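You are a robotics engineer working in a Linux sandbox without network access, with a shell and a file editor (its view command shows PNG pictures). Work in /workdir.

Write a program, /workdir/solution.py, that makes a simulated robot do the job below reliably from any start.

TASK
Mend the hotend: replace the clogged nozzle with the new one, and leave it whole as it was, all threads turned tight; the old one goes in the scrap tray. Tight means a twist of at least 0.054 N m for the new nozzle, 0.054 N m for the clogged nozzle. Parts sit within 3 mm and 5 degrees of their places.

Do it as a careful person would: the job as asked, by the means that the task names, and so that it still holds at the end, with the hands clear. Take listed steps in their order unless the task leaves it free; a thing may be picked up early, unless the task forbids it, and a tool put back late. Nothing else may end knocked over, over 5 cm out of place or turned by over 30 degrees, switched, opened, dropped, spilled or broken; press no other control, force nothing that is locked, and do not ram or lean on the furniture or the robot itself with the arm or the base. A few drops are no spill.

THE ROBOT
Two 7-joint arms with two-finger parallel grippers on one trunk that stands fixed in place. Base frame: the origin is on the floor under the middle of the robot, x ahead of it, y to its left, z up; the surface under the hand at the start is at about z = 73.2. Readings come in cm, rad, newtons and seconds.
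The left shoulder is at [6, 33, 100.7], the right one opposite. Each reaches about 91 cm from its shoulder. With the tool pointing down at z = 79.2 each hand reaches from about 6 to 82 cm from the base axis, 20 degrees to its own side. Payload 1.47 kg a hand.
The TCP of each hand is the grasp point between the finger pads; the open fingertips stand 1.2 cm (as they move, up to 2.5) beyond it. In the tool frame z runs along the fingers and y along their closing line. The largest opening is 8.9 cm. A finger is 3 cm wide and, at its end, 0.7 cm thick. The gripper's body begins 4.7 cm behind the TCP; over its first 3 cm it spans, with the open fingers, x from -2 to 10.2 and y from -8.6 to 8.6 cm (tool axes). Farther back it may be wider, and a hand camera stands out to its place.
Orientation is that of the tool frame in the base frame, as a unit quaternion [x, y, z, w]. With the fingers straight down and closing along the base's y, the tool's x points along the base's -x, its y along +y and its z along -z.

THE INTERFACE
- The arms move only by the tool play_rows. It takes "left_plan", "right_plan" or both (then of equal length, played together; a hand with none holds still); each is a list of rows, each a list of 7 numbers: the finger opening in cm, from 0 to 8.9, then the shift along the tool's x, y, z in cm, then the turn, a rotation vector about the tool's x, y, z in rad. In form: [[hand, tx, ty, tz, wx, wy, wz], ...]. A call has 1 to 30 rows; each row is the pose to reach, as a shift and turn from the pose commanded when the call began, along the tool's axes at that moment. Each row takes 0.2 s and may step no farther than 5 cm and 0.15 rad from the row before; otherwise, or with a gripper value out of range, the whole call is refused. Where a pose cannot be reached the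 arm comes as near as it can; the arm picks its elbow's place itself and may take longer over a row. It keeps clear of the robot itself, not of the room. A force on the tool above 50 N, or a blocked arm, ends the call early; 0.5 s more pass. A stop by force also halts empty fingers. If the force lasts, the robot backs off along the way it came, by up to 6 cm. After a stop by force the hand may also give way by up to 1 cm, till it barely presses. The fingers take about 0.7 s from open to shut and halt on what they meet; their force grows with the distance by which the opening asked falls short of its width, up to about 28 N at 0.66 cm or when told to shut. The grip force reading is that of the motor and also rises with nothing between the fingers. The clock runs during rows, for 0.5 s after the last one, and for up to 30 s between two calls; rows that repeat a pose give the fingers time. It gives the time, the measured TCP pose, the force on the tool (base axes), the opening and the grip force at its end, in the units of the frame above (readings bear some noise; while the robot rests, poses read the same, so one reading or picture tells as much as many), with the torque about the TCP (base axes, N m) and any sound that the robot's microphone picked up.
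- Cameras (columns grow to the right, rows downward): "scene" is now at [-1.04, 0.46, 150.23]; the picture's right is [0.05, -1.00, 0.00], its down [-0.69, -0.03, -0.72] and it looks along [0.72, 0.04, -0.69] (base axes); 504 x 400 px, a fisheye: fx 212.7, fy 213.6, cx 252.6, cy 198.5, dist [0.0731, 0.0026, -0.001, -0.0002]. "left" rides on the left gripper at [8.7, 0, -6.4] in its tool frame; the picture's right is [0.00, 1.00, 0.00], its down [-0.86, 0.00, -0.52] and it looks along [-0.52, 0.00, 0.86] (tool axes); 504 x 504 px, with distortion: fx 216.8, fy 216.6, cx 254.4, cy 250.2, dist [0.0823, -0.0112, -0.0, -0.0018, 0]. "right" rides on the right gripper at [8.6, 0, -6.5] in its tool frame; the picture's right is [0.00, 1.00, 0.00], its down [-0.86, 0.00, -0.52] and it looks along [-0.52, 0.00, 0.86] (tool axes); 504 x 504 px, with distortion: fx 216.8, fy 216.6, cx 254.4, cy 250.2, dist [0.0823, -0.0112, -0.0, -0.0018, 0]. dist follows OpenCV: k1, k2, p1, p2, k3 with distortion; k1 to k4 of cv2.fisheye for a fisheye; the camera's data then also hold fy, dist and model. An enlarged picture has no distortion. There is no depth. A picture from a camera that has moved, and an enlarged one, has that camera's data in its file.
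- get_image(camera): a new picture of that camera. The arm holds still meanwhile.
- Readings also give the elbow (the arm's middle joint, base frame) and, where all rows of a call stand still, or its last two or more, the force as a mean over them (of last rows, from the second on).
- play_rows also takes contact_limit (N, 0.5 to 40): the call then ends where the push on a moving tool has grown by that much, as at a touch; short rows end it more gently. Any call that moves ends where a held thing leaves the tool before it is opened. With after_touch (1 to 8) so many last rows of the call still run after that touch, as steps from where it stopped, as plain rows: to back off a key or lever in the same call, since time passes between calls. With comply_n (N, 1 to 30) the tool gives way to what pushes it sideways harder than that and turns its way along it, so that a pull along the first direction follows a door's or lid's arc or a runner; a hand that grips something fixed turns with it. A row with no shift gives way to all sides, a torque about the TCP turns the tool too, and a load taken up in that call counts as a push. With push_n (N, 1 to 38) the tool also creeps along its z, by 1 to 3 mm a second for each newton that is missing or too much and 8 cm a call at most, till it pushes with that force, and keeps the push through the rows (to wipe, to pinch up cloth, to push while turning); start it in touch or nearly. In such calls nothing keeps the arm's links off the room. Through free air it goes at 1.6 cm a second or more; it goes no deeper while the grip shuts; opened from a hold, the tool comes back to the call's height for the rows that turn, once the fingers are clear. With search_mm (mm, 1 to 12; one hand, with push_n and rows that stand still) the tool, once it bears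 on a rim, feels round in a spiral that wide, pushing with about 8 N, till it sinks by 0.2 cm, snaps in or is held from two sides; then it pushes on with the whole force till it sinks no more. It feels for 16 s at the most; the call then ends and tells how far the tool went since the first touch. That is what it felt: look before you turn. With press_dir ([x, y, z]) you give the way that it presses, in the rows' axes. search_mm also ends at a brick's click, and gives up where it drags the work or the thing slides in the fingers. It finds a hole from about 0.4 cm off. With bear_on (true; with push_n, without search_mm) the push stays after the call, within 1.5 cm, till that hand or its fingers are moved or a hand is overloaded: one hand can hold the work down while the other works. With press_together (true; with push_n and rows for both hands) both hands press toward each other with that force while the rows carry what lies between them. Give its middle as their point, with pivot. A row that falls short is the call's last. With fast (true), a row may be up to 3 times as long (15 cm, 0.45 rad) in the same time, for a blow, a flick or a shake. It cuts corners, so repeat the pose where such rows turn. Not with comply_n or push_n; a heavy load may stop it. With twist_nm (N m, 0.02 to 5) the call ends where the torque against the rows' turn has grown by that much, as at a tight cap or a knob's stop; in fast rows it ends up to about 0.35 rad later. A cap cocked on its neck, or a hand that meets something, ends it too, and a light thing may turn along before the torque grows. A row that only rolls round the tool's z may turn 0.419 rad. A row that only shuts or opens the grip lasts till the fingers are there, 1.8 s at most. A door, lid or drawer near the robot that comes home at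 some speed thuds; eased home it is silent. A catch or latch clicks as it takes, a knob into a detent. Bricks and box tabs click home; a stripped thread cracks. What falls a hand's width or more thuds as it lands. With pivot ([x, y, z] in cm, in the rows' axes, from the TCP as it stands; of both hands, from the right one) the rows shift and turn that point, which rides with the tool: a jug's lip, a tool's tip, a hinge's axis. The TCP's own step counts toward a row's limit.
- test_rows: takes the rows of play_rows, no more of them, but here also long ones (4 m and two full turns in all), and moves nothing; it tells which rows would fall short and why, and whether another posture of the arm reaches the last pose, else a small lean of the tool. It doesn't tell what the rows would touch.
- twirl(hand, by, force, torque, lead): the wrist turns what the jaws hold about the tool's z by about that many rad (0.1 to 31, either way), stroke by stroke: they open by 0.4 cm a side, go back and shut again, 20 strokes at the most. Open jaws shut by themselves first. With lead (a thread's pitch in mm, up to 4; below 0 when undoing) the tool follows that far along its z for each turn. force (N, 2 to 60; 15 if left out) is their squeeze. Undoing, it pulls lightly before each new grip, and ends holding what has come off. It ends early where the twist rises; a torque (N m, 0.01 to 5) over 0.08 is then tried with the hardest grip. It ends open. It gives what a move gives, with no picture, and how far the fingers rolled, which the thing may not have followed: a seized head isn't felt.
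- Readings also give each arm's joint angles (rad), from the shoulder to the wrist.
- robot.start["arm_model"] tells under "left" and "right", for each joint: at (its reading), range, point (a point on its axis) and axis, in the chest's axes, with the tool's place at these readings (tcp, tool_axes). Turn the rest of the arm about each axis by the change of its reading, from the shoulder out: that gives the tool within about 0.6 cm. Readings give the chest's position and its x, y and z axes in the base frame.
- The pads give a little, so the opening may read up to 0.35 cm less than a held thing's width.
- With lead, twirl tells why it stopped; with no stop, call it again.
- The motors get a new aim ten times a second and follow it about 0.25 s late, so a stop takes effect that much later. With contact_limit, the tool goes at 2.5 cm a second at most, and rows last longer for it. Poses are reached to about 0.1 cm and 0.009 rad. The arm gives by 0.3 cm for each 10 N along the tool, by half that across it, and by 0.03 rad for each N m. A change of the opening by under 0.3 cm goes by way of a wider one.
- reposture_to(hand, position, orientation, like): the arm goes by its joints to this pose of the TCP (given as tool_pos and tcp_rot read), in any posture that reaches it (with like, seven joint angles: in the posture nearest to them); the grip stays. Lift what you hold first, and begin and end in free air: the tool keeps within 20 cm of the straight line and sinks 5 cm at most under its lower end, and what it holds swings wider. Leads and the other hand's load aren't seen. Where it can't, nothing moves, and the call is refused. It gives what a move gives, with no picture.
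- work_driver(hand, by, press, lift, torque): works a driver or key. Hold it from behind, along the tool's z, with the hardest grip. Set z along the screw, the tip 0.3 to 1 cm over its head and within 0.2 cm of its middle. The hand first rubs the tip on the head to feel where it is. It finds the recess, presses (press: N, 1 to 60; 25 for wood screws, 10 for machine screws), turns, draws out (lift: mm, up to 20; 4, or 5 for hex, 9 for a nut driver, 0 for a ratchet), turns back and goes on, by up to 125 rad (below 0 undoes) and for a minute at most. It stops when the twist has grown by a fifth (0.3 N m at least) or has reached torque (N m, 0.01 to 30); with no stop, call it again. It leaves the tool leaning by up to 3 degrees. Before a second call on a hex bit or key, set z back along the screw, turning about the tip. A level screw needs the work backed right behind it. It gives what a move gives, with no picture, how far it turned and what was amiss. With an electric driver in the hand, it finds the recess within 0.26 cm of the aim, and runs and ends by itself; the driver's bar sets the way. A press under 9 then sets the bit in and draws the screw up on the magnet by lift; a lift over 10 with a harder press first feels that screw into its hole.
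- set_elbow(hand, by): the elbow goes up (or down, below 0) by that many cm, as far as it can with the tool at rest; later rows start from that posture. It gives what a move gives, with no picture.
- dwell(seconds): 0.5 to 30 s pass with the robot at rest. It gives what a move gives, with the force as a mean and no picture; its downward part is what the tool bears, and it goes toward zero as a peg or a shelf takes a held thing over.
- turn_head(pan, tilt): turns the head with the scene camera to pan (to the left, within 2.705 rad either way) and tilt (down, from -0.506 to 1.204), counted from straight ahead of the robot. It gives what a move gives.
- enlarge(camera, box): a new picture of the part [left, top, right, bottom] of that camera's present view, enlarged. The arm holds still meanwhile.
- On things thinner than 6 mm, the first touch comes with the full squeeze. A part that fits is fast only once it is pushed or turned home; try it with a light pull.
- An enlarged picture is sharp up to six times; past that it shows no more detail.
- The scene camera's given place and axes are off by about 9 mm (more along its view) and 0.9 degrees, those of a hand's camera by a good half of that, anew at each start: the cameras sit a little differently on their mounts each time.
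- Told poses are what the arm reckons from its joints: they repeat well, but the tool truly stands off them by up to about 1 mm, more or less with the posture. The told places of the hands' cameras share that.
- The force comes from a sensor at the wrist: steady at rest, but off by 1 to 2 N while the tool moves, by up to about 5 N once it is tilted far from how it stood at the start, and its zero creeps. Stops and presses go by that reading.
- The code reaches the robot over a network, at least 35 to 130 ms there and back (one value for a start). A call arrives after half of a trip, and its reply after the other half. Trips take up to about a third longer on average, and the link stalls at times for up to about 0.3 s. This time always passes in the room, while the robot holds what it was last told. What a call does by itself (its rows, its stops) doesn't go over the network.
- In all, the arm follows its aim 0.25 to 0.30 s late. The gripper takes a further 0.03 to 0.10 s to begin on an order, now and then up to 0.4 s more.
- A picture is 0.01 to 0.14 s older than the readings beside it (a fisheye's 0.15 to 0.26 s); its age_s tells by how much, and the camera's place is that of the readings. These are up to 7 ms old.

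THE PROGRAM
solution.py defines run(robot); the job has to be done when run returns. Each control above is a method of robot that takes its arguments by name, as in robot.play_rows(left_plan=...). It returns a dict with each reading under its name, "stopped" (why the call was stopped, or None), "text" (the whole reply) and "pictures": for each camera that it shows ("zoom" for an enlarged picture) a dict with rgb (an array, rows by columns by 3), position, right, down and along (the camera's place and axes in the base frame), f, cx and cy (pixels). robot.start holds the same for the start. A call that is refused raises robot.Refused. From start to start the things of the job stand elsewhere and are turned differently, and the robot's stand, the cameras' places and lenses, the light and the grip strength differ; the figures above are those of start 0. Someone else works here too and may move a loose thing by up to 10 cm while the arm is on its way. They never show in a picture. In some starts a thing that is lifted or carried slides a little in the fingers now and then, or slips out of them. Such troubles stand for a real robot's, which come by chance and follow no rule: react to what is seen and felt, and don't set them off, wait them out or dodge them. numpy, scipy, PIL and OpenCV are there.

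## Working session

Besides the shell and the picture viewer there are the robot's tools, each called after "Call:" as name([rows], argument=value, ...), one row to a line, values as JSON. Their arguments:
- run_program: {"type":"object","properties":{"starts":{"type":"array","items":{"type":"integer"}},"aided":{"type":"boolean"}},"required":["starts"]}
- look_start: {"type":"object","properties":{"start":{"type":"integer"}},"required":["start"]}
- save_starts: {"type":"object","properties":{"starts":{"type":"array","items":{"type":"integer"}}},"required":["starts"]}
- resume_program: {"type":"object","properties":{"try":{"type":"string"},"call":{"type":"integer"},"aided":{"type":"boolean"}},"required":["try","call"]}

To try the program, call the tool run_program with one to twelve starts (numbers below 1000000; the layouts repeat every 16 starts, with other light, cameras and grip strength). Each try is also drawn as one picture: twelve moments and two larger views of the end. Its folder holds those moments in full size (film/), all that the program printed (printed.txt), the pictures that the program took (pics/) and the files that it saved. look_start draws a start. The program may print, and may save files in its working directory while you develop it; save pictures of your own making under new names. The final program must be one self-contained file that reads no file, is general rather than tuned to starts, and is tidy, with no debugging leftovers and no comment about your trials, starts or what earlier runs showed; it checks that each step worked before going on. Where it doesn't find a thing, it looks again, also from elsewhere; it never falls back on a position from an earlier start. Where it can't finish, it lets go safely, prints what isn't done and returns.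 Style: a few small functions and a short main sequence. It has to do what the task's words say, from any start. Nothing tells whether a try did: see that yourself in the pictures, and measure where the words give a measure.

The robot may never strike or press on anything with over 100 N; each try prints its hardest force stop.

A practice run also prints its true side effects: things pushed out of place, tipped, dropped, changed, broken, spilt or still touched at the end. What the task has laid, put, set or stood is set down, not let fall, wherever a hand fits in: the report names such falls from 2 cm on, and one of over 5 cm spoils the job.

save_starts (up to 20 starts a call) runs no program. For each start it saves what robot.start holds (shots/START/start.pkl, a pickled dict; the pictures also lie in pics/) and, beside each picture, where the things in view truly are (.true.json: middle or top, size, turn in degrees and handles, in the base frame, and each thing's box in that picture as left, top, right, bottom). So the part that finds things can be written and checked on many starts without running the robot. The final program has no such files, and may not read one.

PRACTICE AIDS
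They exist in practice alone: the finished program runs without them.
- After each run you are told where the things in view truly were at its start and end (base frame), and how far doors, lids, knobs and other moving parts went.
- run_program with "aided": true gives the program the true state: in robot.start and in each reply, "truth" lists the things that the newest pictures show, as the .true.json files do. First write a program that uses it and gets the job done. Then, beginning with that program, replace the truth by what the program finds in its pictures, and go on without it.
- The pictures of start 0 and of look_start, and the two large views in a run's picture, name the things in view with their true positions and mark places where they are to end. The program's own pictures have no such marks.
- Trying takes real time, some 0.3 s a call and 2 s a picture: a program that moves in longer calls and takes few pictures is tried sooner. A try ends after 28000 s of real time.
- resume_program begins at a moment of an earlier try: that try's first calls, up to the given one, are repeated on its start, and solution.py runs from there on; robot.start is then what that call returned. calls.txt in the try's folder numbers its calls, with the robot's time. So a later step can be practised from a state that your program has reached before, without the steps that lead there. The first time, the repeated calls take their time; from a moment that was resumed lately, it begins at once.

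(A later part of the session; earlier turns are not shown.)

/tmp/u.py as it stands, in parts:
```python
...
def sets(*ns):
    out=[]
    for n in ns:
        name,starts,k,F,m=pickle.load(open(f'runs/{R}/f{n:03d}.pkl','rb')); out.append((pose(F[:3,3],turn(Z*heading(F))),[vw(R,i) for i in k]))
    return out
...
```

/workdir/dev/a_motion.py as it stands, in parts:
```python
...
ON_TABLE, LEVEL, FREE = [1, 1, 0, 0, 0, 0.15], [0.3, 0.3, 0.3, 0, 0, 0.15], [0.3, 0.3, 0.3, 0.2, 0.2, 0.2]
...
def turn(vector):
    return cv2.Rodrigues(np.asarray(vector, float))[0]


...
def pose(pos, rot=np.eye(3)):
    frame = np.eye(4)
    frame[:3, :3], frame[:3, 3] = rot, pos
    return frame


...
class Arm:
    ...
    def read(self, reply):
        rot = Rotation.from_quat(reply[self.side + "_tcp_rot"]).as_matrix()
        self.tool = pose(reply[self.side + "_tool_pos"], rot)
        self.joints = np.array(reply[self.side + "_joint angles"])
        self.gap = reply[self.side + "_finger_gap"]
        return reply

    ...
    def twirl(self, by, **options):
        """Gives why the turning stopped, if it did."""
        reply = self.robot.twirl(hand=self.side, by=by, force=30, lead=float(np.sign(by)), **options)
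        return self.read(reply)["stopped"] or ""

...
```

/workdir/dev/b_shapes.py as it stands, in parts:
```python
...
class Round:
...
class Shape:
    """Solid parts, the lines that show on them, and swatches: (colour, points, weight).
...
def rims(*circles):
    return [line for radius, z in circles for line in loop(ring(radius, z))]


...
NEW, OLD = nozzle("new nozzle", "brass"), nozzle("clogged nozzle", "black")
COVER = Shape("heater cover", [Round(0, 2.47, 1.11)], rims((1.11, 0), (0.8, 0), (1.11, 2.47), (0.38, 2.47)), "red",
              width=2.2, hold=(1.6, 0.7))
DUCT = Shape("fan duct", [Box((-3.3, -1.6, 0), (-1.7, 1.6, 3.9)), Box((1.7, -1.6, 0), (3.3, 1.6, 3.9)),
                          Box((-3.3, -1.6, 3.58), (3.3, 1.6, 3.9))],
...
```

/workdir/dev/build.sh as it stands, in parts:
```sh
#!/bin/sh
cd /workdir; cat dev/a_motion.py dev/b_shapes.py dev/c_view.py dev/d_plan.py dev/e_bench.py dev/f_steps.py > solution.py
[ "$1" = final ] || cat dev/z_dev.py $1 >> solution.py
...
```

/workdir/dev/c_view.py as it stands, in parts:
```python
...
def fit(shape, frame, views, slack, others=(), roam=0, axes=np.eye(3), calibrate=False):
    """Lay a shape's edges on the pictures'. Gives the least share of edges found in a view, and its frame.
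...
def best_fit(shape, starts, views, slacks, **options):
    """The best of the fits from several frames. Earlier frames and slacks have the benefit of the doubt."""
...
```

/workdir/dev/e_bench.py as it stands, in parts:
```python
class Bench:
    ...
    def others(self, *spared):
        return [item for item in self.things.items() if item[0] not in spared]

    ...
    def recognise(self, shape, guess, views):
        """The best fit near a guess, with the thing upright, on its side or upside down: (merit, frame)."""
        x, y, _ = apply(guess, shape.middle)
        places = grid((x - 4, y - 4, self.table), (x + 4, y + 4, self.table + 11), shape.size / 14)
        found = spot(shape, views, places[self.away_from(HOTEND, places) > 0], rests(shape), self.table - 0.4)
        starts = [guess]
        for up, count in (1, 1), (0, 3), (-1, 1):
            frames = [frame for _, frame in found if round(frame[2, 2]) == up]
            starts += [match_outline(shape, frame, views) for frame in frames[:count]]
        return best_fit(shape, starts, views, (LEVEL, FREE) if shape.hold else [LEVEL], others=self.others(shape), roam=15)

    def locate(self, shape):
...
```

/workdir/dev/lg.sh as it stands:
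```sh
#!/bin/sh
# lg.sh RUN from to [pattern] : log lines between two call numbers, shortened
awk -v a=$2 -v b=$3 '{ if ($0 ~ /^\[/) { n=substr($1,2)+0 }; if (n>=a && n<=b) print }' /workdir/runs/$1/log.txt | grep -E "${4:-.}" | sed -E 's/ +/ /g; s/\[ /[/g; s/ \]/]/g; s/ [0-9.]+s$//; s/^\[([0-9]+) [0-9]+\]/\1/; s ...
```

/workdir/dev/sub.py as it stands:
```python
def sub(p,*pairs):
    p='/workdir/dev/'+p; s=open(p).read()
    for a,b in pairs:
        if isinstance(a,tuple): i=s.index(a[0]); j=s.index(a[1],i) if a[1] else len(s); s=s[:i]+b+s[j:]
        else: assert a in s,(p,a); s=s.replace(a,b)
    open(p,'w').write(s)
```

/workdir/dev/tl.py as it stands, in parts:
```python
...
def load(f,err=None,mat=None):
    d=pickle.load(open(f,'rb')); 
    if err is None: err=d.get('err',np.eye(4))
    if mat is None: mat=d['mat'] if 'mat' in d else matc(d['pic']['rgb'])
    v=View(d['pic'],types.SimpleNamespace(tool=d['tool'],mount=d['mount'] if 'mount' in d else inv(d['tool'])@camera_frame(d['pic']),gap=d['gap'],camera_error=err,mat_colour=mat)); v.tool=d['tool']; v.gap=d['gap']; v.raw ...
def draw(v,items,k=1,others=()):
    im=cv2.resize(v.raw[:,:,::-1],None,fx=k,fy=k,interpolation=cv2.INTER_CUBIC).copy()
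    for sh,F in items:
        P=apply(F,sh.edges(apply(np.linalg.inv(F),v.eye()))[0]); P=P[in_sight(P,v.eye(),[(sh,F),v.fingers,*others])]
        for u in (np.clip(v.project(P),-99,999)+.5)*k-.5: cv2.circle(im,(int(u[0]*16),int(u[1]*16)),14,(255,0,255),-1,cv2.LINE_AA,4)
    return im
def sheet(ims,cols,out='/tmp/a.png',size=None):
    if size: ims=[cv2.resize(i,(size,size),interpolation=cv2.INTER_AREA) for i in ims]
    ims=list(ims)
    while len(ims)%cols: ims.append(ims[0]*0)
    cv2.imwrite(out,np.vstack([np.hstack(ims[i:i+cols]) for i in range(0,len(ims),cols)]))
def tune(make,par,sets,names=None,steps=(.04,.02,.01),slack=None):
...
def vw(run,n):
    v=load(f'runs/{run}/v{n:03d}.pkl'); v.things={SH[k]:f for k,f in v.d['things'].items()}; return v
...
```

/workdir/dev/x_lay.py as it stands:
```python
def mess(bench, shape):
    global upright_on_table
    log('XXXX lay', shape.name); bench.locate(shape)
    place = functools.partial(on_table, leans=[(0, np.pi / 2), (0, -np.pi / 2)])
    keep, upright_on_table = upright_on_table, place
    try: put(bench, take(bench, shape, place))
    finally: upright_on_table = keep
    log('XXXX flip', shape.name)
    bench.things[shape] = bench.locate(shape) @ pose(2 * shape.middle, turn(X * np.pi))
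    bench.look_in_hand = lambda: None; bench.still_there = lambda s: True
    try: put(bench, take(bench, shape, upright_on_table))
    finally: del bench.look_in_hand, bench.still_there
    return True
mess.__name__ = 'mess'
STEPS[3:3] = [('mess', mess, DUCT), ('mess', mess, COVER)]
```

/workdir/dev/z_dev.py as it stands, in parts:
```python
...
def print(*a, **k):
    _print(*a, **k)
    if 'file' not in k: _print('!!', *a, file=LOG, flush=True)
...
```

Call:
run_program(starts=[1,2], aided=true)

```text
start 1: the program ran to its end; ended at 974 s after 498 calls; force stops 0; side effects: none; picture: runs/029_start1/film.png
truly, at the start (base frame, cm): new nozzle middle [47.6, -9.0, 74.9], turned -52.0 degrees; heater cover middle [59.0, 2.5, 81.0], turned -180.0 degrees; fan duct middle [59.0, 2.5, 80.8], turned -180.0 degrees; clogged nozzle middle [59.0, 2.5, 81.2], turned 180.0 degrees; scrap top [72.0, 11.0, 73.6], turned 163.0 degrees; hotend leaflet middle [62.6, -28.7, 86.5], turned 171.0 degrees; scrap tray middle [72.0, 11.0, 74.6], turned 163.0 degrees
truly, at the end (base frame, cm): new nozzle middle [59.0, 2.5, 81.2], turned -43.0 degrees; heater cover middle [59.0, 2.5, 81.0], turned 37.0 degrees; fan duct middle [59.0, 2.5, 80.8], turned 0.0 degrees; clogged nozzle middle [73.0, 11.7, 75.3], turned -122.0 degrees; scrap top [72.0, 10.9, 73.6], turned 163.0 degrees; scrap tray middle [72.0, 10.9, 74.6], turned 163.0 degrees; hotend leaflet middle [62.6, -28.7, 86.5], turned 171.0 degrees; terminal plug middle [98.2, 1.7, 75.0], turned 180.0 degrees
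Trying again: the heater cover does not go down into its place.
The hotend is mended.

start 2: the program ran to its end; ended at 811 s after 370 calls; force stops 0; side effects: none; picture: runs/029_start2/film.png
truly, at the start (base frame, cm): new nozzle middle [79.4, -21.3, 74.9], turned -131.0 degrees; heater cover middle [72.5, -16.0, 81.0], turned -90.0 degrees; fan duct middle [72.5, -16.0, 80.8], turned -90.0 degrees; scrap top [63.0, 2.6, 73.6], turned -78.0 degrees; scrap tray middle [63.0, 2.6, 74.6], turned -78.0 degrees
truly, at the end (base frame, cm): new nozzle middle [72.5, -16.0, 81.2], turned -121.0 degrees; heater cover middle [72.5, -16.0, 81.0], turned -3.0 degrees; fan duct middle [72.5, -16.0, 80.8], turned -90.0 degrees; clogged nozzle middle [64.2, 2.0, 75.3], turned 31.0 degrees; scrap top [63.1, 2.6, 73.6], turned -78.0 degrees; hotend leaflet middle [96.5, -21.2, 86.5], turned -104.0 degrees; scrap tray middle [63.1, 2.6, 74.6], turned -78.0 degrees
The hotend is mended.
```

```bash
cd /workdir; for r in 029_start1 029_start2; do echo $r; dev/lg.sh $r 185 600 'XXXX|!!|(reach|let go|lower) (heater|fan)|sight|fit (heater cover|fan duct) v \[[0-9]+,' | sed -E 's/ at \[[^]]*\]//; s/shift \[[^]]*\]//; s/ F \[.*//; s/aim \[[^]]*\]//' | cut -c1-120; done;  dev/lg.sh 029_start1 300 370 'hand|held|lower' | cut -c1-170
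```

```text
029_start1
185 XXXX lay COV
192 fit COV v [40, 41] merit 0.90 axis [0.01 -0. 1.] hd -4  err [0. -0.01 -0.05] 0
192 reach COV [58.76 14.78 75.92] yaw 120 tilt 30 room -0.11
209 lower COV  got [-0.01 -0.03 -0.12]
209 let go COV [58.62 14.9 74.15] yaw 120 tilt -60
211 XXXX flip COV
218 fit COV v [44, 45] merit 0.72 axis [-0.5 0.87 -0.] hd 30  err [0. 0.09 -0.02] 90
218 reach COV [58.23 15.42 76.19] yaw -60 tilt -30 room 1.52
230 lower COV  got [0.02 0.02 -0.02]
230 let go COV [57.41 17.09 74.25] yaw -60 tilt -30
287 fit COV v [55, 56] merit 0.77 axis [0.49 -0.87 0.] hd 30  err [-0.02 0.08 -0.07] 90
287 reach COV [58.35 15.31 76.03] yaw 119 tilt 0 room 1.38
302 lower COV  got [0. -0.02 2.25]
310 lower COV  got [-0.04 -0.09 2.22]
318 lower COV  got [-0.05 -0.12 2.29]
326 lower COV  got [-0.04 -0.13 2.24]
334 lower COV  got [0. -0.12 2.24]
342 lower COV  got [-0.04 -0.12 2.24]
350 lower COV  got [-0.04 -0.12 2.24]
358 lower COV  got [-0.03 -0.11 2.24]
366 lower COV  got [-0.03 -0.15 2.25]
374 lower COV  got [-0.03 -0.12 2.23]
382 lower COV  got [-0.03 -0.13 2.25]
390 lower COV  got [-0.07 -0.11 2.38]
!! Trying again: the COV does not go down into its place.
403 lower COV  got [0.01 0. -0.01]
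403 let go COV [58.62 17.08 74.26] yaw 60 tilt 0
412 fit COV v [72, 73] merit 0.67 axis [0.5 0.87 0.] hd 150  err [0.04 0.02 -0.] 90
412 reach COV [58.54 16.89 76.21] yaw 60 tilt -45 room 1.46
429 lower COV  got [-0. -0.03 0.05]
429 let go COV [58.99 2.52 79.74] yaw -8 tilt 45
438 fit COV v [76, 77] merit 0.78 axis [0.01 -0. 1.] hd 18  err [0. 0.03 -0.04] 0
444 fit DUCT v [78, 79] merit 0.82 axis [-0. -0. -1.] hd -60  err [0.03 0.07 -0.03] 180
444 reach DUCT [41.39 13.64 76.41] yaw -150 tilt -60 room 1.78
461 lower DUCT  got [0.03 0.05 0.01]
461 let go DUCT [43.72 15.02 74.77] yaw -150 tilt 30
470 fit DUCT v [82, 83] merit 0.84 axis [-0.87 -0.5 -0.] hd 120  err [0. 0.09 -0.07] 90
470 reach DUCT [41.01 13.46 75.71] yaw -150 tilt -45 room 2.27
487 lower DUCT  got [-0.03 -0.08 0.]
487 let go DUCT [58.98 2.47 78.76] yaw -90 tilt 45
496 fit DUCT v [86, 87] merit 0.52  hd -180  err [-0.02 0.05 -0.15] 0
!! The hotend is mended.
029_start2
186 XXXX lay COV
194 fit COV v [40, 41] merit 0.87  hd 87  err [0.03 -0.04 -0.03] 0
194 reach COV [60.23 -15.29 75.94] yaw -150 tilt 30 room -0.11
210 lower COV  got [-0.02 -0.02 -0.08]
210 let go COV [59.61 -14.95 74.21] yaw -121 tilt -60
212 XXXX flip COV
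219 fit COV v [44, 45] merit 0.68 axis [-0.5 -0.87 -0.] hd 150  err [0.01 -0.04 -0.02] 90
219 reach COV [59.31 -15.07 76.19] yaw 60 tilt -45 room 0.92
228 lower COV  got [-0.05 -0.01 -0.07]
228 let go COV [58.35 -23.09 74.23] yaw 60 tilt -45
283 fit COV v [55, 56] merit 0.66 axis [-0.5 -0.86 0.] hd -30  err [-0.01 -0.03 0.02] 90
283 reach COV [58.22 -22.92 76.09] yaw -120 tilt -45 room 0.92
300 lower COV  got [0.01 -0.08 0.06]
300 let go COV [72.51 -16.15 79.78] yaw -77 tilt 45
309 fit COV v [59, 60] merit 0.77  hd 45  err [0.01 -0.07 -0.03] 0
315 fit DUCT v [61, 62] merit 0.74 axis [-0. -0. -1.] hd -0  err [0.02 0.02 0.01] 180
315 reach DUCT [61.02 -33.93 76.45] yaw -90 tilt -60 room 2.39
332 lower DUCT  got [0.02 -0.01 0.03]
332 let go DUCT [61.02 -31.06 74.82] yaw -90 tilt 30
341 fit DUCT v [65, 66] merit 0.75 axis [-0. -1. -0.] hd -0  err [0.03 -0. -0.04] 90
341 reach DUCT [61.02 -34.16 75.73] yaw -90 tilt -45 room 2.78
358 lower DUCT  got [0.04 0.01 0.]
358 let go DUCT [72.57 -16.07 78.79] yaw -0 tilt 46
368 fit DUCT v [69, 70] merit 0.53 axis [-0.01 0. 1.] hd 89  err [0.03 -0.1 -0.11] 0
!! The hotend is mended.
302 lower COV aim [59.01 2.55] got [0. -0.02 2.25] F [0.2, -2.9, -0.7]
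305 hand COV v [59] merit 0.61 at [58.99 2.47 82.2]  hd 30 shift [-0. -0.06 -0.07] slid [-0.1 0.02 0.07] err [-0.02 -0.13 -0.17] 179
305 held [-0.49 0.02 1.8] pitch -90.0 err [-0.02 -0.07 -0.1] 179
310 lower COV aim [59.01 2.65] got [-0.04 -0.09 2.22] F [-0.3, -3.1, -1.0]
313 hand COV v [60] merit 0.64 at [59. 2.46 82.24] axis [-0. 0.01 1.] hd 30 shift [0. -0.06 -0.07] slid [-0.11 0.02 0.07] err [-0. -0.13 -0.13] 180
313 held [-0.49 0.02 1.8] pitch -90.0 err [-0. -0.07 -0.06] 180
318 lower COV aim [59.09 2.63] got [-0.05 -0.12 2.29] F [-0.7, -3.4, -2.4]
321 hand COV v [61] merit 0.58 at [59.01 2.46 82.29] axis [-0. 0.01 1.] hd 30 shift [-0. -0.06 -0.07] slid [-0.1 0.02 0.07] err [-0.09 -0.13 -0.17] 180
321 held [-0.49 0.02 1.8] pitch -90.0 err [-0.09 -0.07 -0.11] 180
326 lower COV aim [59.07 2.65] got [-0.04 -0.13 2.24] F [-0.6, -3.3, -0.5]
329 hand COV v [62] merit 0.67 at [59.03 2.45 82.2] axis [0. 0.01 1.] hd 30 shift [0. -0.06 -0.06] slid [-0.1 0.01 0.07] err [-0.07 -0.15 -0.17] 179
329 held [-0.49 0.01 1.8] pitch -90.0 err [-0.07 -0.09 -0.1] 179
334 lower COV aim [59.07 2.65] got [0. -0.12 2.24] F [-0.9, -3.3, -0.3]
337 hand COV v [63] merit 0.64 at [59. 2.45 82.19] axis [0. 0.01 1.] hd 30 shift [-0. -0.06 -0.07] slid [-0.11 0.02 0.07] err [-0.09 -0.14 -0.17] 179
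337 held [-0.49 0.02 1.8] pitch -90.0 err [-0.09 -0.08 -0.11] 179
342 lower COV aim [59.05 2.65] got [-0.04 -0.12 2.24] F [-0.7, -3.5, -1.0]
345 hand COV v [64] merit 0.62 at [59. 2.46 82.2] axis [0. 0.01 1.] hd 30 shift [-0. -0.06 -0.07] slid [-0.11 0.02 0.07] err [0. -0.13 -0.16] 179
345 held [-0.49 0.02 1.8] pitch -90.0 err [0. -0.07 -0.09] 179
350 lower COV aim [59.05 2.65] got [-0.04 -0.12 2.24] F [-0.7, -3.3, -0.8]
353 hand COV v [65] merit 0.60 at [59.03 2.44 82.21] axis [-0. 0.01 1.] hd 30 shift [-0. -0.06 -0.07] slid [-0.11 0.02 0.07] err [-0.07 -0.15 -0.16] 180
353 held [-0.49 0.02 1.8] pitch -90.0 err [-0.07 -0.08 -0.09] 180
358 lower COV aim [59.05 2.65] got [-0.03 -0.11 2.24] F [-0.8, -3.4, -0.5]
361 hand COV v [66] merit 0.64 at [59.02 2.47 82.18] axis [-0. 0.01 1.] hd 30 shift [0. -0.06 -0.07] slid [-0.11 0.01 0.07] err [0.02 -0.12 -0.19] 180
361 held [-0.49 0.01 1.8] pitch -90.0 err [0.02 -0.05 -0.12] 180
366 lower COV aim [59.05 2.67] got [-0.03 -0.15 2.25] F [-0.5, -3.3, -0.5]
369 hand COV v [67] merit 0.63 at [59.01 2.46 82.16]  hd 30 shift [-0. -0.07 -0.07] slid [-0.11 0.02 0.08] err [-0.09 -0.13 -0.2] 179
369 held [-0.49 0.02 1.8] pitch -90.0 err [-0.09 -0.07 -0.13] 179
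```

```bash
cd /workdir; cat > /tmp/t10.py <<'E'
exec(open('dev/tl.py').read())
ims=[]
for run,n in (('029_start1',56),('029_start1',73),('029_start2',56),('028_start1',57),('028_start12',67),('028_start2',60),('029_start1',59)):
    name,starts,ns,F,m=pickle.load(open(f'runs/{run}/f{n:03d}.pkl','rb')); V=[vw(run,k) for k in ns]
    G=F@pose(2*COVER.middle,turn(X*np.pi)); m2,G=best_fit(COVER,[G],V,(LEVEL,FREE),roam=15); m1=best_fit(COVER,[F],V,(LEVEL,FREE),roam=15)[0]
    print(run,n,'%.2f %.2f flipped %.2f'%(m,m1,m2),[round(float(fit(COVER,f,[v],[0]*6)[0]),2) for f in (F,G) for v in V],[s[:3,2].round(1).tolist() for s in starts] if n==56 else '')
    if run=='029_start1' and n<60: ims+=[draw(v,[(COVER,F)]) for v in V]
sheet(ims,3,size=420)
E
python3 /tmp/t10.py
```

```text
029_start1 56 0.77 0.77 flipped 0.83 [0.96, 0.8, 0.96, 0.86] [[0.5, -0.9, 0.0], [0.0, 0.0, 1.0], [-0.5, 0.9, 0.0], [-0.5, 0.9, 0.0], [0.5, -0.9, 0.0], [-0.0, -0.0, -1.0]]
029_start1 73 0.67 0.67 flipped 0.58 [0.69, 0.91, 0.61, 0.9] 
029_start2 56 0.66 0.66 flipped 0.62 [0.72, 0.9, 0.65, 0.9] [[0.5, 0.9, -0.0], [0.0, 0.0, 1.0], [0.5, 0.9, 0.0], [0.5, 0.9, 0.0], [-0.5, -0.9, 0.0], [-0.0, -0.0, -1.0]]
028_start1 57 0.70 0.70 flipped 0.65 [0.88, 0.73, 0.89, 0.68] 
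028_start12 67 0.77 0.77 flipped 0.62 [0.92, 0.79, 0.91, 0.64] 
028_start2 60 0.70 0.70 flipped 0.75 [0.86, 0.72, 0.83, 0.78] 
029_start1 59 0.61 0.63 flipped 0.71 [0.67, 0.75] 
```

View /tmp/a.png

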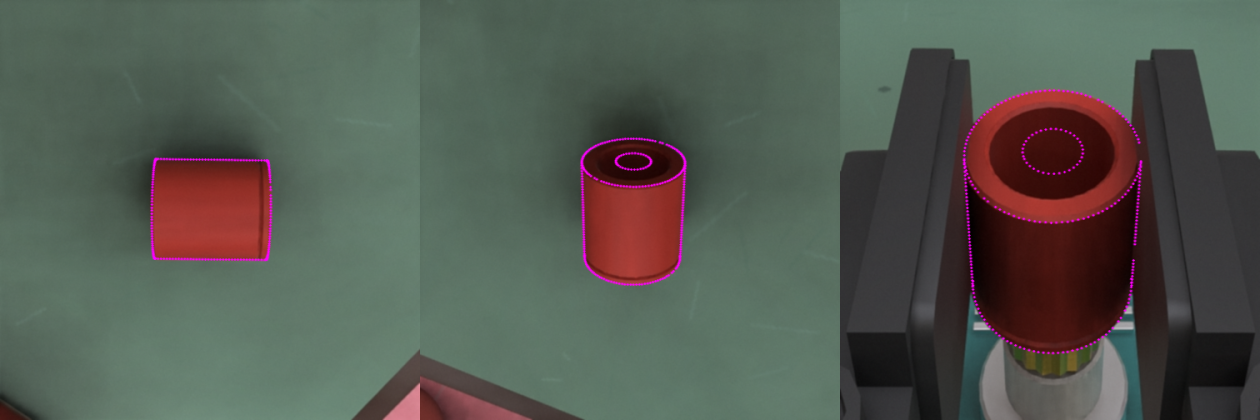

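```bash
cd /workdir; cat > /tmp/t11.py <<'E'
exec(open('dev/tl.py').read())
def make(g=2.27,b=0.8,r=1.11,h=2.47,t=.38):
    return Shape("heater cover", [Round(0, h, r)], rims((r, 0), (b, 0), (r, g), (r, h), (t, h)), "red", width=2.2, hold=(1.6, 0.7))
flip=pose(2*COVER.middle,turn(X*np.pi)); sets=[]
for run,n,wrong in (('029_start1',56,1),('029_start1',73,0),('029_start2',56,0),('028_start1',57,0),('028_start12',67,0),('028_start2',60,0),('029_start1',59,1),('029_start1',41,0),('029_start1',77,0),('029_start2',41,0)):
    name,starts,ns,F,m=pickle.load(open(f'runs/{run}/f{n:03d}.pkl','rb')); V=[vw(run,k) for k in ns]
    sets.append((F@flip if wrong else F,V))
par,c=tune(make,dict(g=2.27,b=.8,t=.38),sets[:7],steps=(.03,.015),slack=FREE); print(par); C=make(**par)
for F,V in sets: print(['%.2f'%best_fit(s,[f],V,(LEVEL,FREE),roam=15)[0] for s in (COVER,C) for f in (F,F@flip)])
sheet([draw(v,[(C,fit(C,F,V,FREE)[1])])[130:380,130:380] for F,V in (sets[0],sets[5],sets[7]) for v in V],3,size=400)
E
python3 /tmp/t11.py
```

```text
{'g': 2.33, 'b': 0.77, 't': 0.41}
['0.83', '0.77', '0.78', '0.68']
['0.67', '0.58', '0.64', '0.51']
['0.66', '0.62', '0.70', '0.50']
['0.70', '0.65', '0.68', '0.57']
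['0.77', '0.62', '0.72', '0.57']
['0.70', '0.75', '0.68', '0.65']
['0.71', '0.63', '0.70', '0.65']
['0.90', '0.67', '0.77', '0.68']
['0.76', '0.62', '0.76', '0.62']
['0.87', '0.65', '0.78', '0.68']
```

View /tmp/a.png

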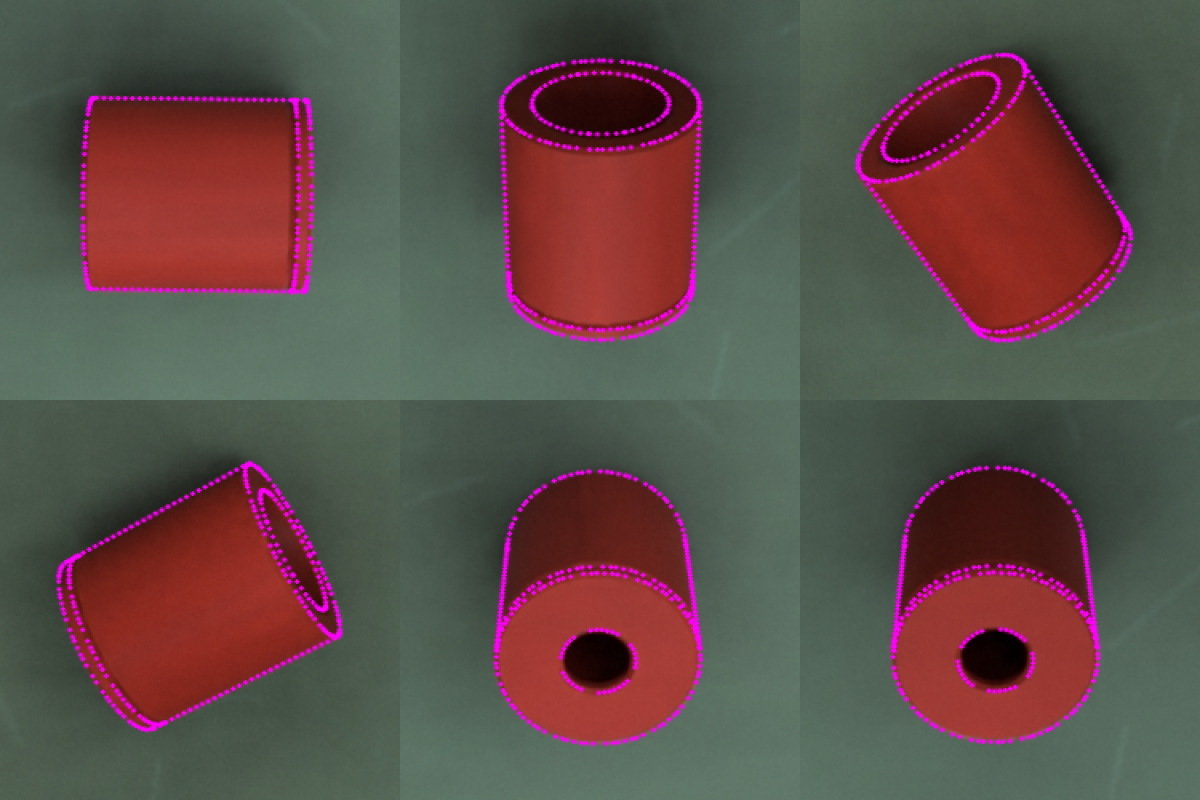

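```bash
cd /workdir; cat > /tmp/t12.py <<'E'
exec(open('dev/tl.py').read())
flip=pose(2*COVER.middle,turn(X*np.pi))
for g in (2.2,2.33):
  G=Shape("g",COVER.parts,rims((1.11,g),(0.77,0),(0.41,2.47))); print(g)
  for run,n,wrong in (('029_start1',56,1),('029_start1',73,0),('029_start2',56,0),('028_start1',57,0),('028_start12',67,0),('028_start2',60,0),('029_start1',45,0),('029_start2',45,0),('029_start1',41,0),('029_start1',77,0),('029_start2',41,0)):
    name,starts,ns,F,m=pickle.load(open(f'runs/{run}/f{n:03d}.pkl','rb')); V=[vw(run,k) for k in ns]; F=F@flip if wrong else F
    print('  ',['%.2f'%sum(fit(G,f,[v],[0.05,.05,.05,0,0,0])[0] for v in V) for f in (F,F@flip)],end='')
  print()
E
python3 /tmp/t12.py
```

```text
2.2
   ['1.78', '1.40']   ['1.65', '1.01']   ['1.72', '1.34']   ['1.68', '1.03']   ['1.68', '1.30']   ['1.59', '1.05']   ['1.71', '1.37']   ['1.66', '1.08']   ['1.59', '1.18']   ['1.68', '1.27']   ['1.64', '1.17']
2.33
   ['1.75', '1.68']   ['1.68', '1.61']   ['1.80', '1.51']   ['1.67', '1.65']   ['1.70', '1.30']   ['1.44', '1.49']   ['1.65', '1.66']   ['1.71', '1.65']   ['1.86', '1.19']   ['1.70', '1.27']   ['1.80', '1.18']
```

```bash
cd /workdir; cat > /tmp/e1.py <<'E'
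exec(open('dev/sub.py').read())
sub('b_shapes.py',("(0.8, 0), (1.11, 2.47)","(0.77, 0), (1.11, 2.47)"),
 ('DUCT = Shape(','''COVER_MARKS = Shape("groove and holes", COVER.parts, rims((1.11, 2.2), (0.77, 0), (0.41, 2.47)))
DUCT = Shape('''))
sub('e_bench.py',("""        return best_fit(shape, starts, views, (LEVEL, FREE) if shape.hold else [LEVEL], others=self.others(shape), roam=15)
""","""        slacks = (LEVEL, FREE) if shape.hold else [LEVEL]
        merit, frame = best_fit(shape, starts, views, slacks, others=self.others(shape), roam=15)
        return merit, right_way_round(frame, views) if shape is COVER and frame[2, 2] < 0.9 else frame
"""))
s=open('dev/c_view.py').read()
s+='''

def right_way_round(cover, views):
    """The cover's outline is the same end for end; only its marks tell which end is which."""
    ends = cover, cover @ pose(2 * COVER.middle, turn(X * np.pi))
    return max(ends, key=lambda end: sum(fit(COVER_MARKS, end, [view], [0.05] * 3 + [0] * 3)[0] for view in views))
'''
open('dev/c_view.py','w').write(s)
E
python3 /tmp/e1.py; grep -n twirl runs/026_start8/calls.txt | cut -c1-200; sed -n '176,186p' runs/026_start8/calls.txt | cut -c1-160
cat > solution.py <<'E'
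import numpy as np
def run(robot):
    def play(g, w=0.0, n=3):
        return robot.play_rows(left_plan=[[g,0,0,0,0,0,w]]*n)
    r=robot.start; print(r['left_tool_pos'], r['left_finger_gap'], r['left_wrist_torque'], r['left_joint angles'][6], r['text'][:600])
    r=play(0); j0=r['left_joint angles'][6]; print('shut', r['left_wrist_torque'], r['left_finger_gap'])
    out=[]
    for i in range(30):
        r=play(0,-0.015); out.append((round(r['left_joint angles'][6]-j0,3), r['left_wrist_torque'][2]))
    print('loosen',out)
    out=[]
    for i in range(60):
        r=play(0,0.02); out.append((round(r['left_joint angles'][6]-j0,3), r['left_wrist_torque'][2]))
        if r.get('sound'): print(i, r['sound'])
    print('tighten',out)
    play(3.2)
E
```

```text
112:112 240.2 s twirl
113:113 257.0 s twirl
185:185 438.7 s twirl
186:186 461.8 s twirl
176 366.0 s reposture_to
177 367.1 s dwell
178 367.1 s enlarge
179 372.8 s play_rows
180 373.6 s reposture_to
181 374.6 s dwell
182 374.7 s enlarge
183 377.8 s play_rows
184 379.2 s play_rows
185 438.7 s twirl
186 461.8 s twirl
```

Call:
resume_program(try="026_start8", call=186, aided=true)

```text
start 8: the program ran to its end; ended at 572 s after 92 calls; force stops 0; side effects: none; picture: runs/030_start8/film.png
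truly, at the start (base frame, cm): new nozzle middle [49.2, 5.1, 74.9], turned -44.0 degrees; heater cover middle [59.0, -2.5, 81.0], turned -180.0 degrees; fan duct middle [59.0, -2.5, 80.8], turned -180.0 degrees; clogged nozzle middle [59.0, -2.5, 81.2], turned -180.0 degrees; scrap top [79.1, 1.9, 73.6], turned 145.0 degrees; hotend leaflet middle [65.9, -23.4, 86.5], turned 176.0 degrees
truly, at the end (base frame, cm): new nozzle middle [59.0, -2.5, 81.2], turned -43.0 degrees; heater cover middle [59.0, 11.1, 74.4], turned -179.0 degrees; fan duct middle [38.0, 9.0, 75.1], turned 180.0 degrees; clogged nozzle middle [76.5, 4.3, 74.3], turned 62.0 degrees; scrap top [79.1, 1.8, 73.6], turned 145.0 degrees; hotend leaflet middle [65.9, -23.4, 86.5], turned 176.0 degrees; scrap tray middle [79.1, 1.8, 74.6], turned 145.0 degrees; terminal plug middle [98.2, -3.3, 75.0], turned -180.0 degrees; flat fuse middle [101.0, 1.7, 75.0], turned -90.0 degrees
[59.0, -2.44, 83.72] 2.07 [0.06, 0.05, 0.01] -1.414 clock: 461.8
left_tool_pos: [59.0, -2.44, 83.72]
left_tcp_rot: [-0.472, 0.882, -0.003, 0.003]
left_wrist_force: [0.4, -0.4, 0.3]
left_mean force: [0.51, -0.49, 0.39]
left_wrist_torque: [0.06, 0.05, 0.01]
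left_finger_gap: 2.07
left_gripper_force: 0.1
left_joint angles: [0.332, 0.726, 0.354, 1.428, -0.276, 1.028, -1.414]
left_elbow: [27.3, 23.69, 119.4]
right_tool_pos: [45.05, -20.98, 127.93]
right_tcp_rot: [0.0, 1.0, 0.0, 0.0]
right_wrist_force: [0.2, 0.1, 0.7]
right_mean force: [0.05, 0.1, 0.68]
right_wrist_torque: [-0.01, 0.05, 0.02]
right_finger_gap: 8.87
right_gripper_force: 0.1
right_joint
shut [0.07, 0.05, 0.01] 1.39
loosen [(0.014, -0.07), (0.028, -0.07), (0.044, -0.05), (0.058, -0.07), (0.072, -0.04), (0.086, -0.06), (0.096, -0.05), (0.11, -0.05), (0.126, -0.05), (0.14, -0.04), (0.156, -0.04), (0.166, -0.03), (0.182, -0.04), (0.198, -0.01), (0.211, -0.03), (0.222, -0.02), (0.238, -0.02), (0.248, -0.02), (0.266, 0.0), (0.281, -0.01), (0.292, 0.0), (0.307, -0.01), (0.32, 0.0), (0.332, 0.0), (0.348, 0.0), (0.367, 0.0), (0.374, 0.0), (0.389, 0.0), (0.402, -0.01), (0.417, 0.01)]
tighten [(0.402, 0.01), (0.383, 0.02), (0.367, 0.01), (0.346, 0.02), (0.327, 0.02), (0.307, 0.02), (0.292, 0.03), (0.267, 0.03), (0.252, 0.03), (0.236, 0.03), (0.217, 0.03), (0.199, 0.05), (0.18, 0.04), (0.161, 0.06), (0.143, 0.06), (0.124, 0.06), (0.103, 0.07), (0.088, 0.06), (0.072, 0.08), (0.049, 0.08), (0.033, 0.07), (0.009, 0.08), (-0.005, 0.07), (-0.024, 0.1), (-0.042, 0.09), (-0.063, 0.09), (-0.08, 0.1), (-0.099, 0.08), (-0.113, 0.1), (-0.138, 0.08), (-0.15, 0.13), (-0.174, 0.13), (-0.188, 0.11), (-0.209, 0.1), (-0.228, 0.09), (-0.242, 0.09), (-0.265, 0.08), (-0.281, 0.08), (-0.3, 0.11), (-0.323, 0.1), (-0.337, 0.13), (-0.358, 0.13), (-0.37, 0.15), (-0.391, 0.13), (-0.406, 0.15), (-0.427, 0.16), (-0.445, 0.15), (-0.464, 0.15), (-0.483, 0.14), (-0.502, 0.13), (-0.516, 0.13), (-0.541, 0.05), (-0.555, 0.1), (-0.576, 0.08), (-0.593, 0.09), (-0.616, 0.04), (-0.632, 0.06), (-0.647, 0.09), (-0.668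, 0.12), (-0.684, 0.13)]
```

```bash
cd /workdir
cat > solution.py <<'E'
def run(robot):
    def play(g, w=0.0, n=3):
        return robot.play_rows(left_plan=[[g,0,0,0,0,0,w]]*n)
    for i in range(2):
        r=robot.twirl(hand='left', by=30, force=30, lead=1.0, torque=0.08)
        print(r['stopped'], r.get('fingers rolled'), r['clock'], r['left_tool_pos'], r['left_joint angles'][6], r.get('sound'))
    r=play(0); print('zero', [play(0)['left_wrist_torque'][2] for _ in range(4)])
    print('loosen', [play(0,-0.015)['left_wrist_torque'][2] for i in range(30)])
    play(3.2)
E
```

```text
(no output)
```

Call:
resume_program(try="026_start8", call=186, aided=true)

```text
start 8: the program ran to its end; ended at 528 s after 38 calls; force stops 0; side effects: none; picture: runs/031_start8/film.png
truly, at the start (base frame, cm): new nozzle middle [49.2, 5.1, 74.9], turned -44.0 degrees; heater cover middle [59.0, -2.5, 81.0], turned -180.0 degrees; fan duct middle [59.0, -2.5, 80.8], turned -180.0 degrees; clogged nozzle middle [59.0, -2.5, 81.2], turned -180.0 degrees; scrap top [79.1, 1.9, 73.6], turned 145.0 degrees; hotend leaflet middle [65.9, -23.4, 86.5], turned 176.0 degrees
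truly, at the end (base frame, cm): new nozzle middle [59.0, -2.5, 81.2], turned -15.0 degrees; heater cover middle [59.0, 11.1, 74.4], turned -179.0 degrees; fan duct middle [38.0, 9.0, 75.1], turned 180.0 degrees; clogged nozzle middle [76.5, 4.3, 74.3], turned 62.0 degrees; scrap top [79.1, 1.8, 73.6], turned 145.0 degrees; hotend leaflet middle [65.9, -23.4, 86.5], turned 176.0 degrees; scrap tray middle [79.1, 1.8, 74.6], turned 145.0 degrees; terminal plug middle [98.2, -3.3, 75.0], turned -180.0 degrees; flat fuse middle [101.0, 1.7, 75.0], turned -90.0 degrees
the twist at the wrist rose to the torque asked for 0.035 473.2 [59.01, -2.44, 83.7] -1.461 None
the twist at the wrist rose to the torque asked for 0.017 484.6 [59.04, -2.41, 83.69] -1.517 None
zero [0.01, 0.01, 0.01, 0.01]
loosen [-0.08, -0.07, 0.0, -0.07, -0.09, -0.06, -0.08, -0.07, -0.06, -0.06, -0.05, -0.06, -0.04, -0.06, -0.04, -0.05, -0.03, -0.04, -0.04, -0.03, -0.03, -0.01, -0.02, 0.0, -0.02, -0.01, -0.01, -0.01, -0.01, -0.01]
```

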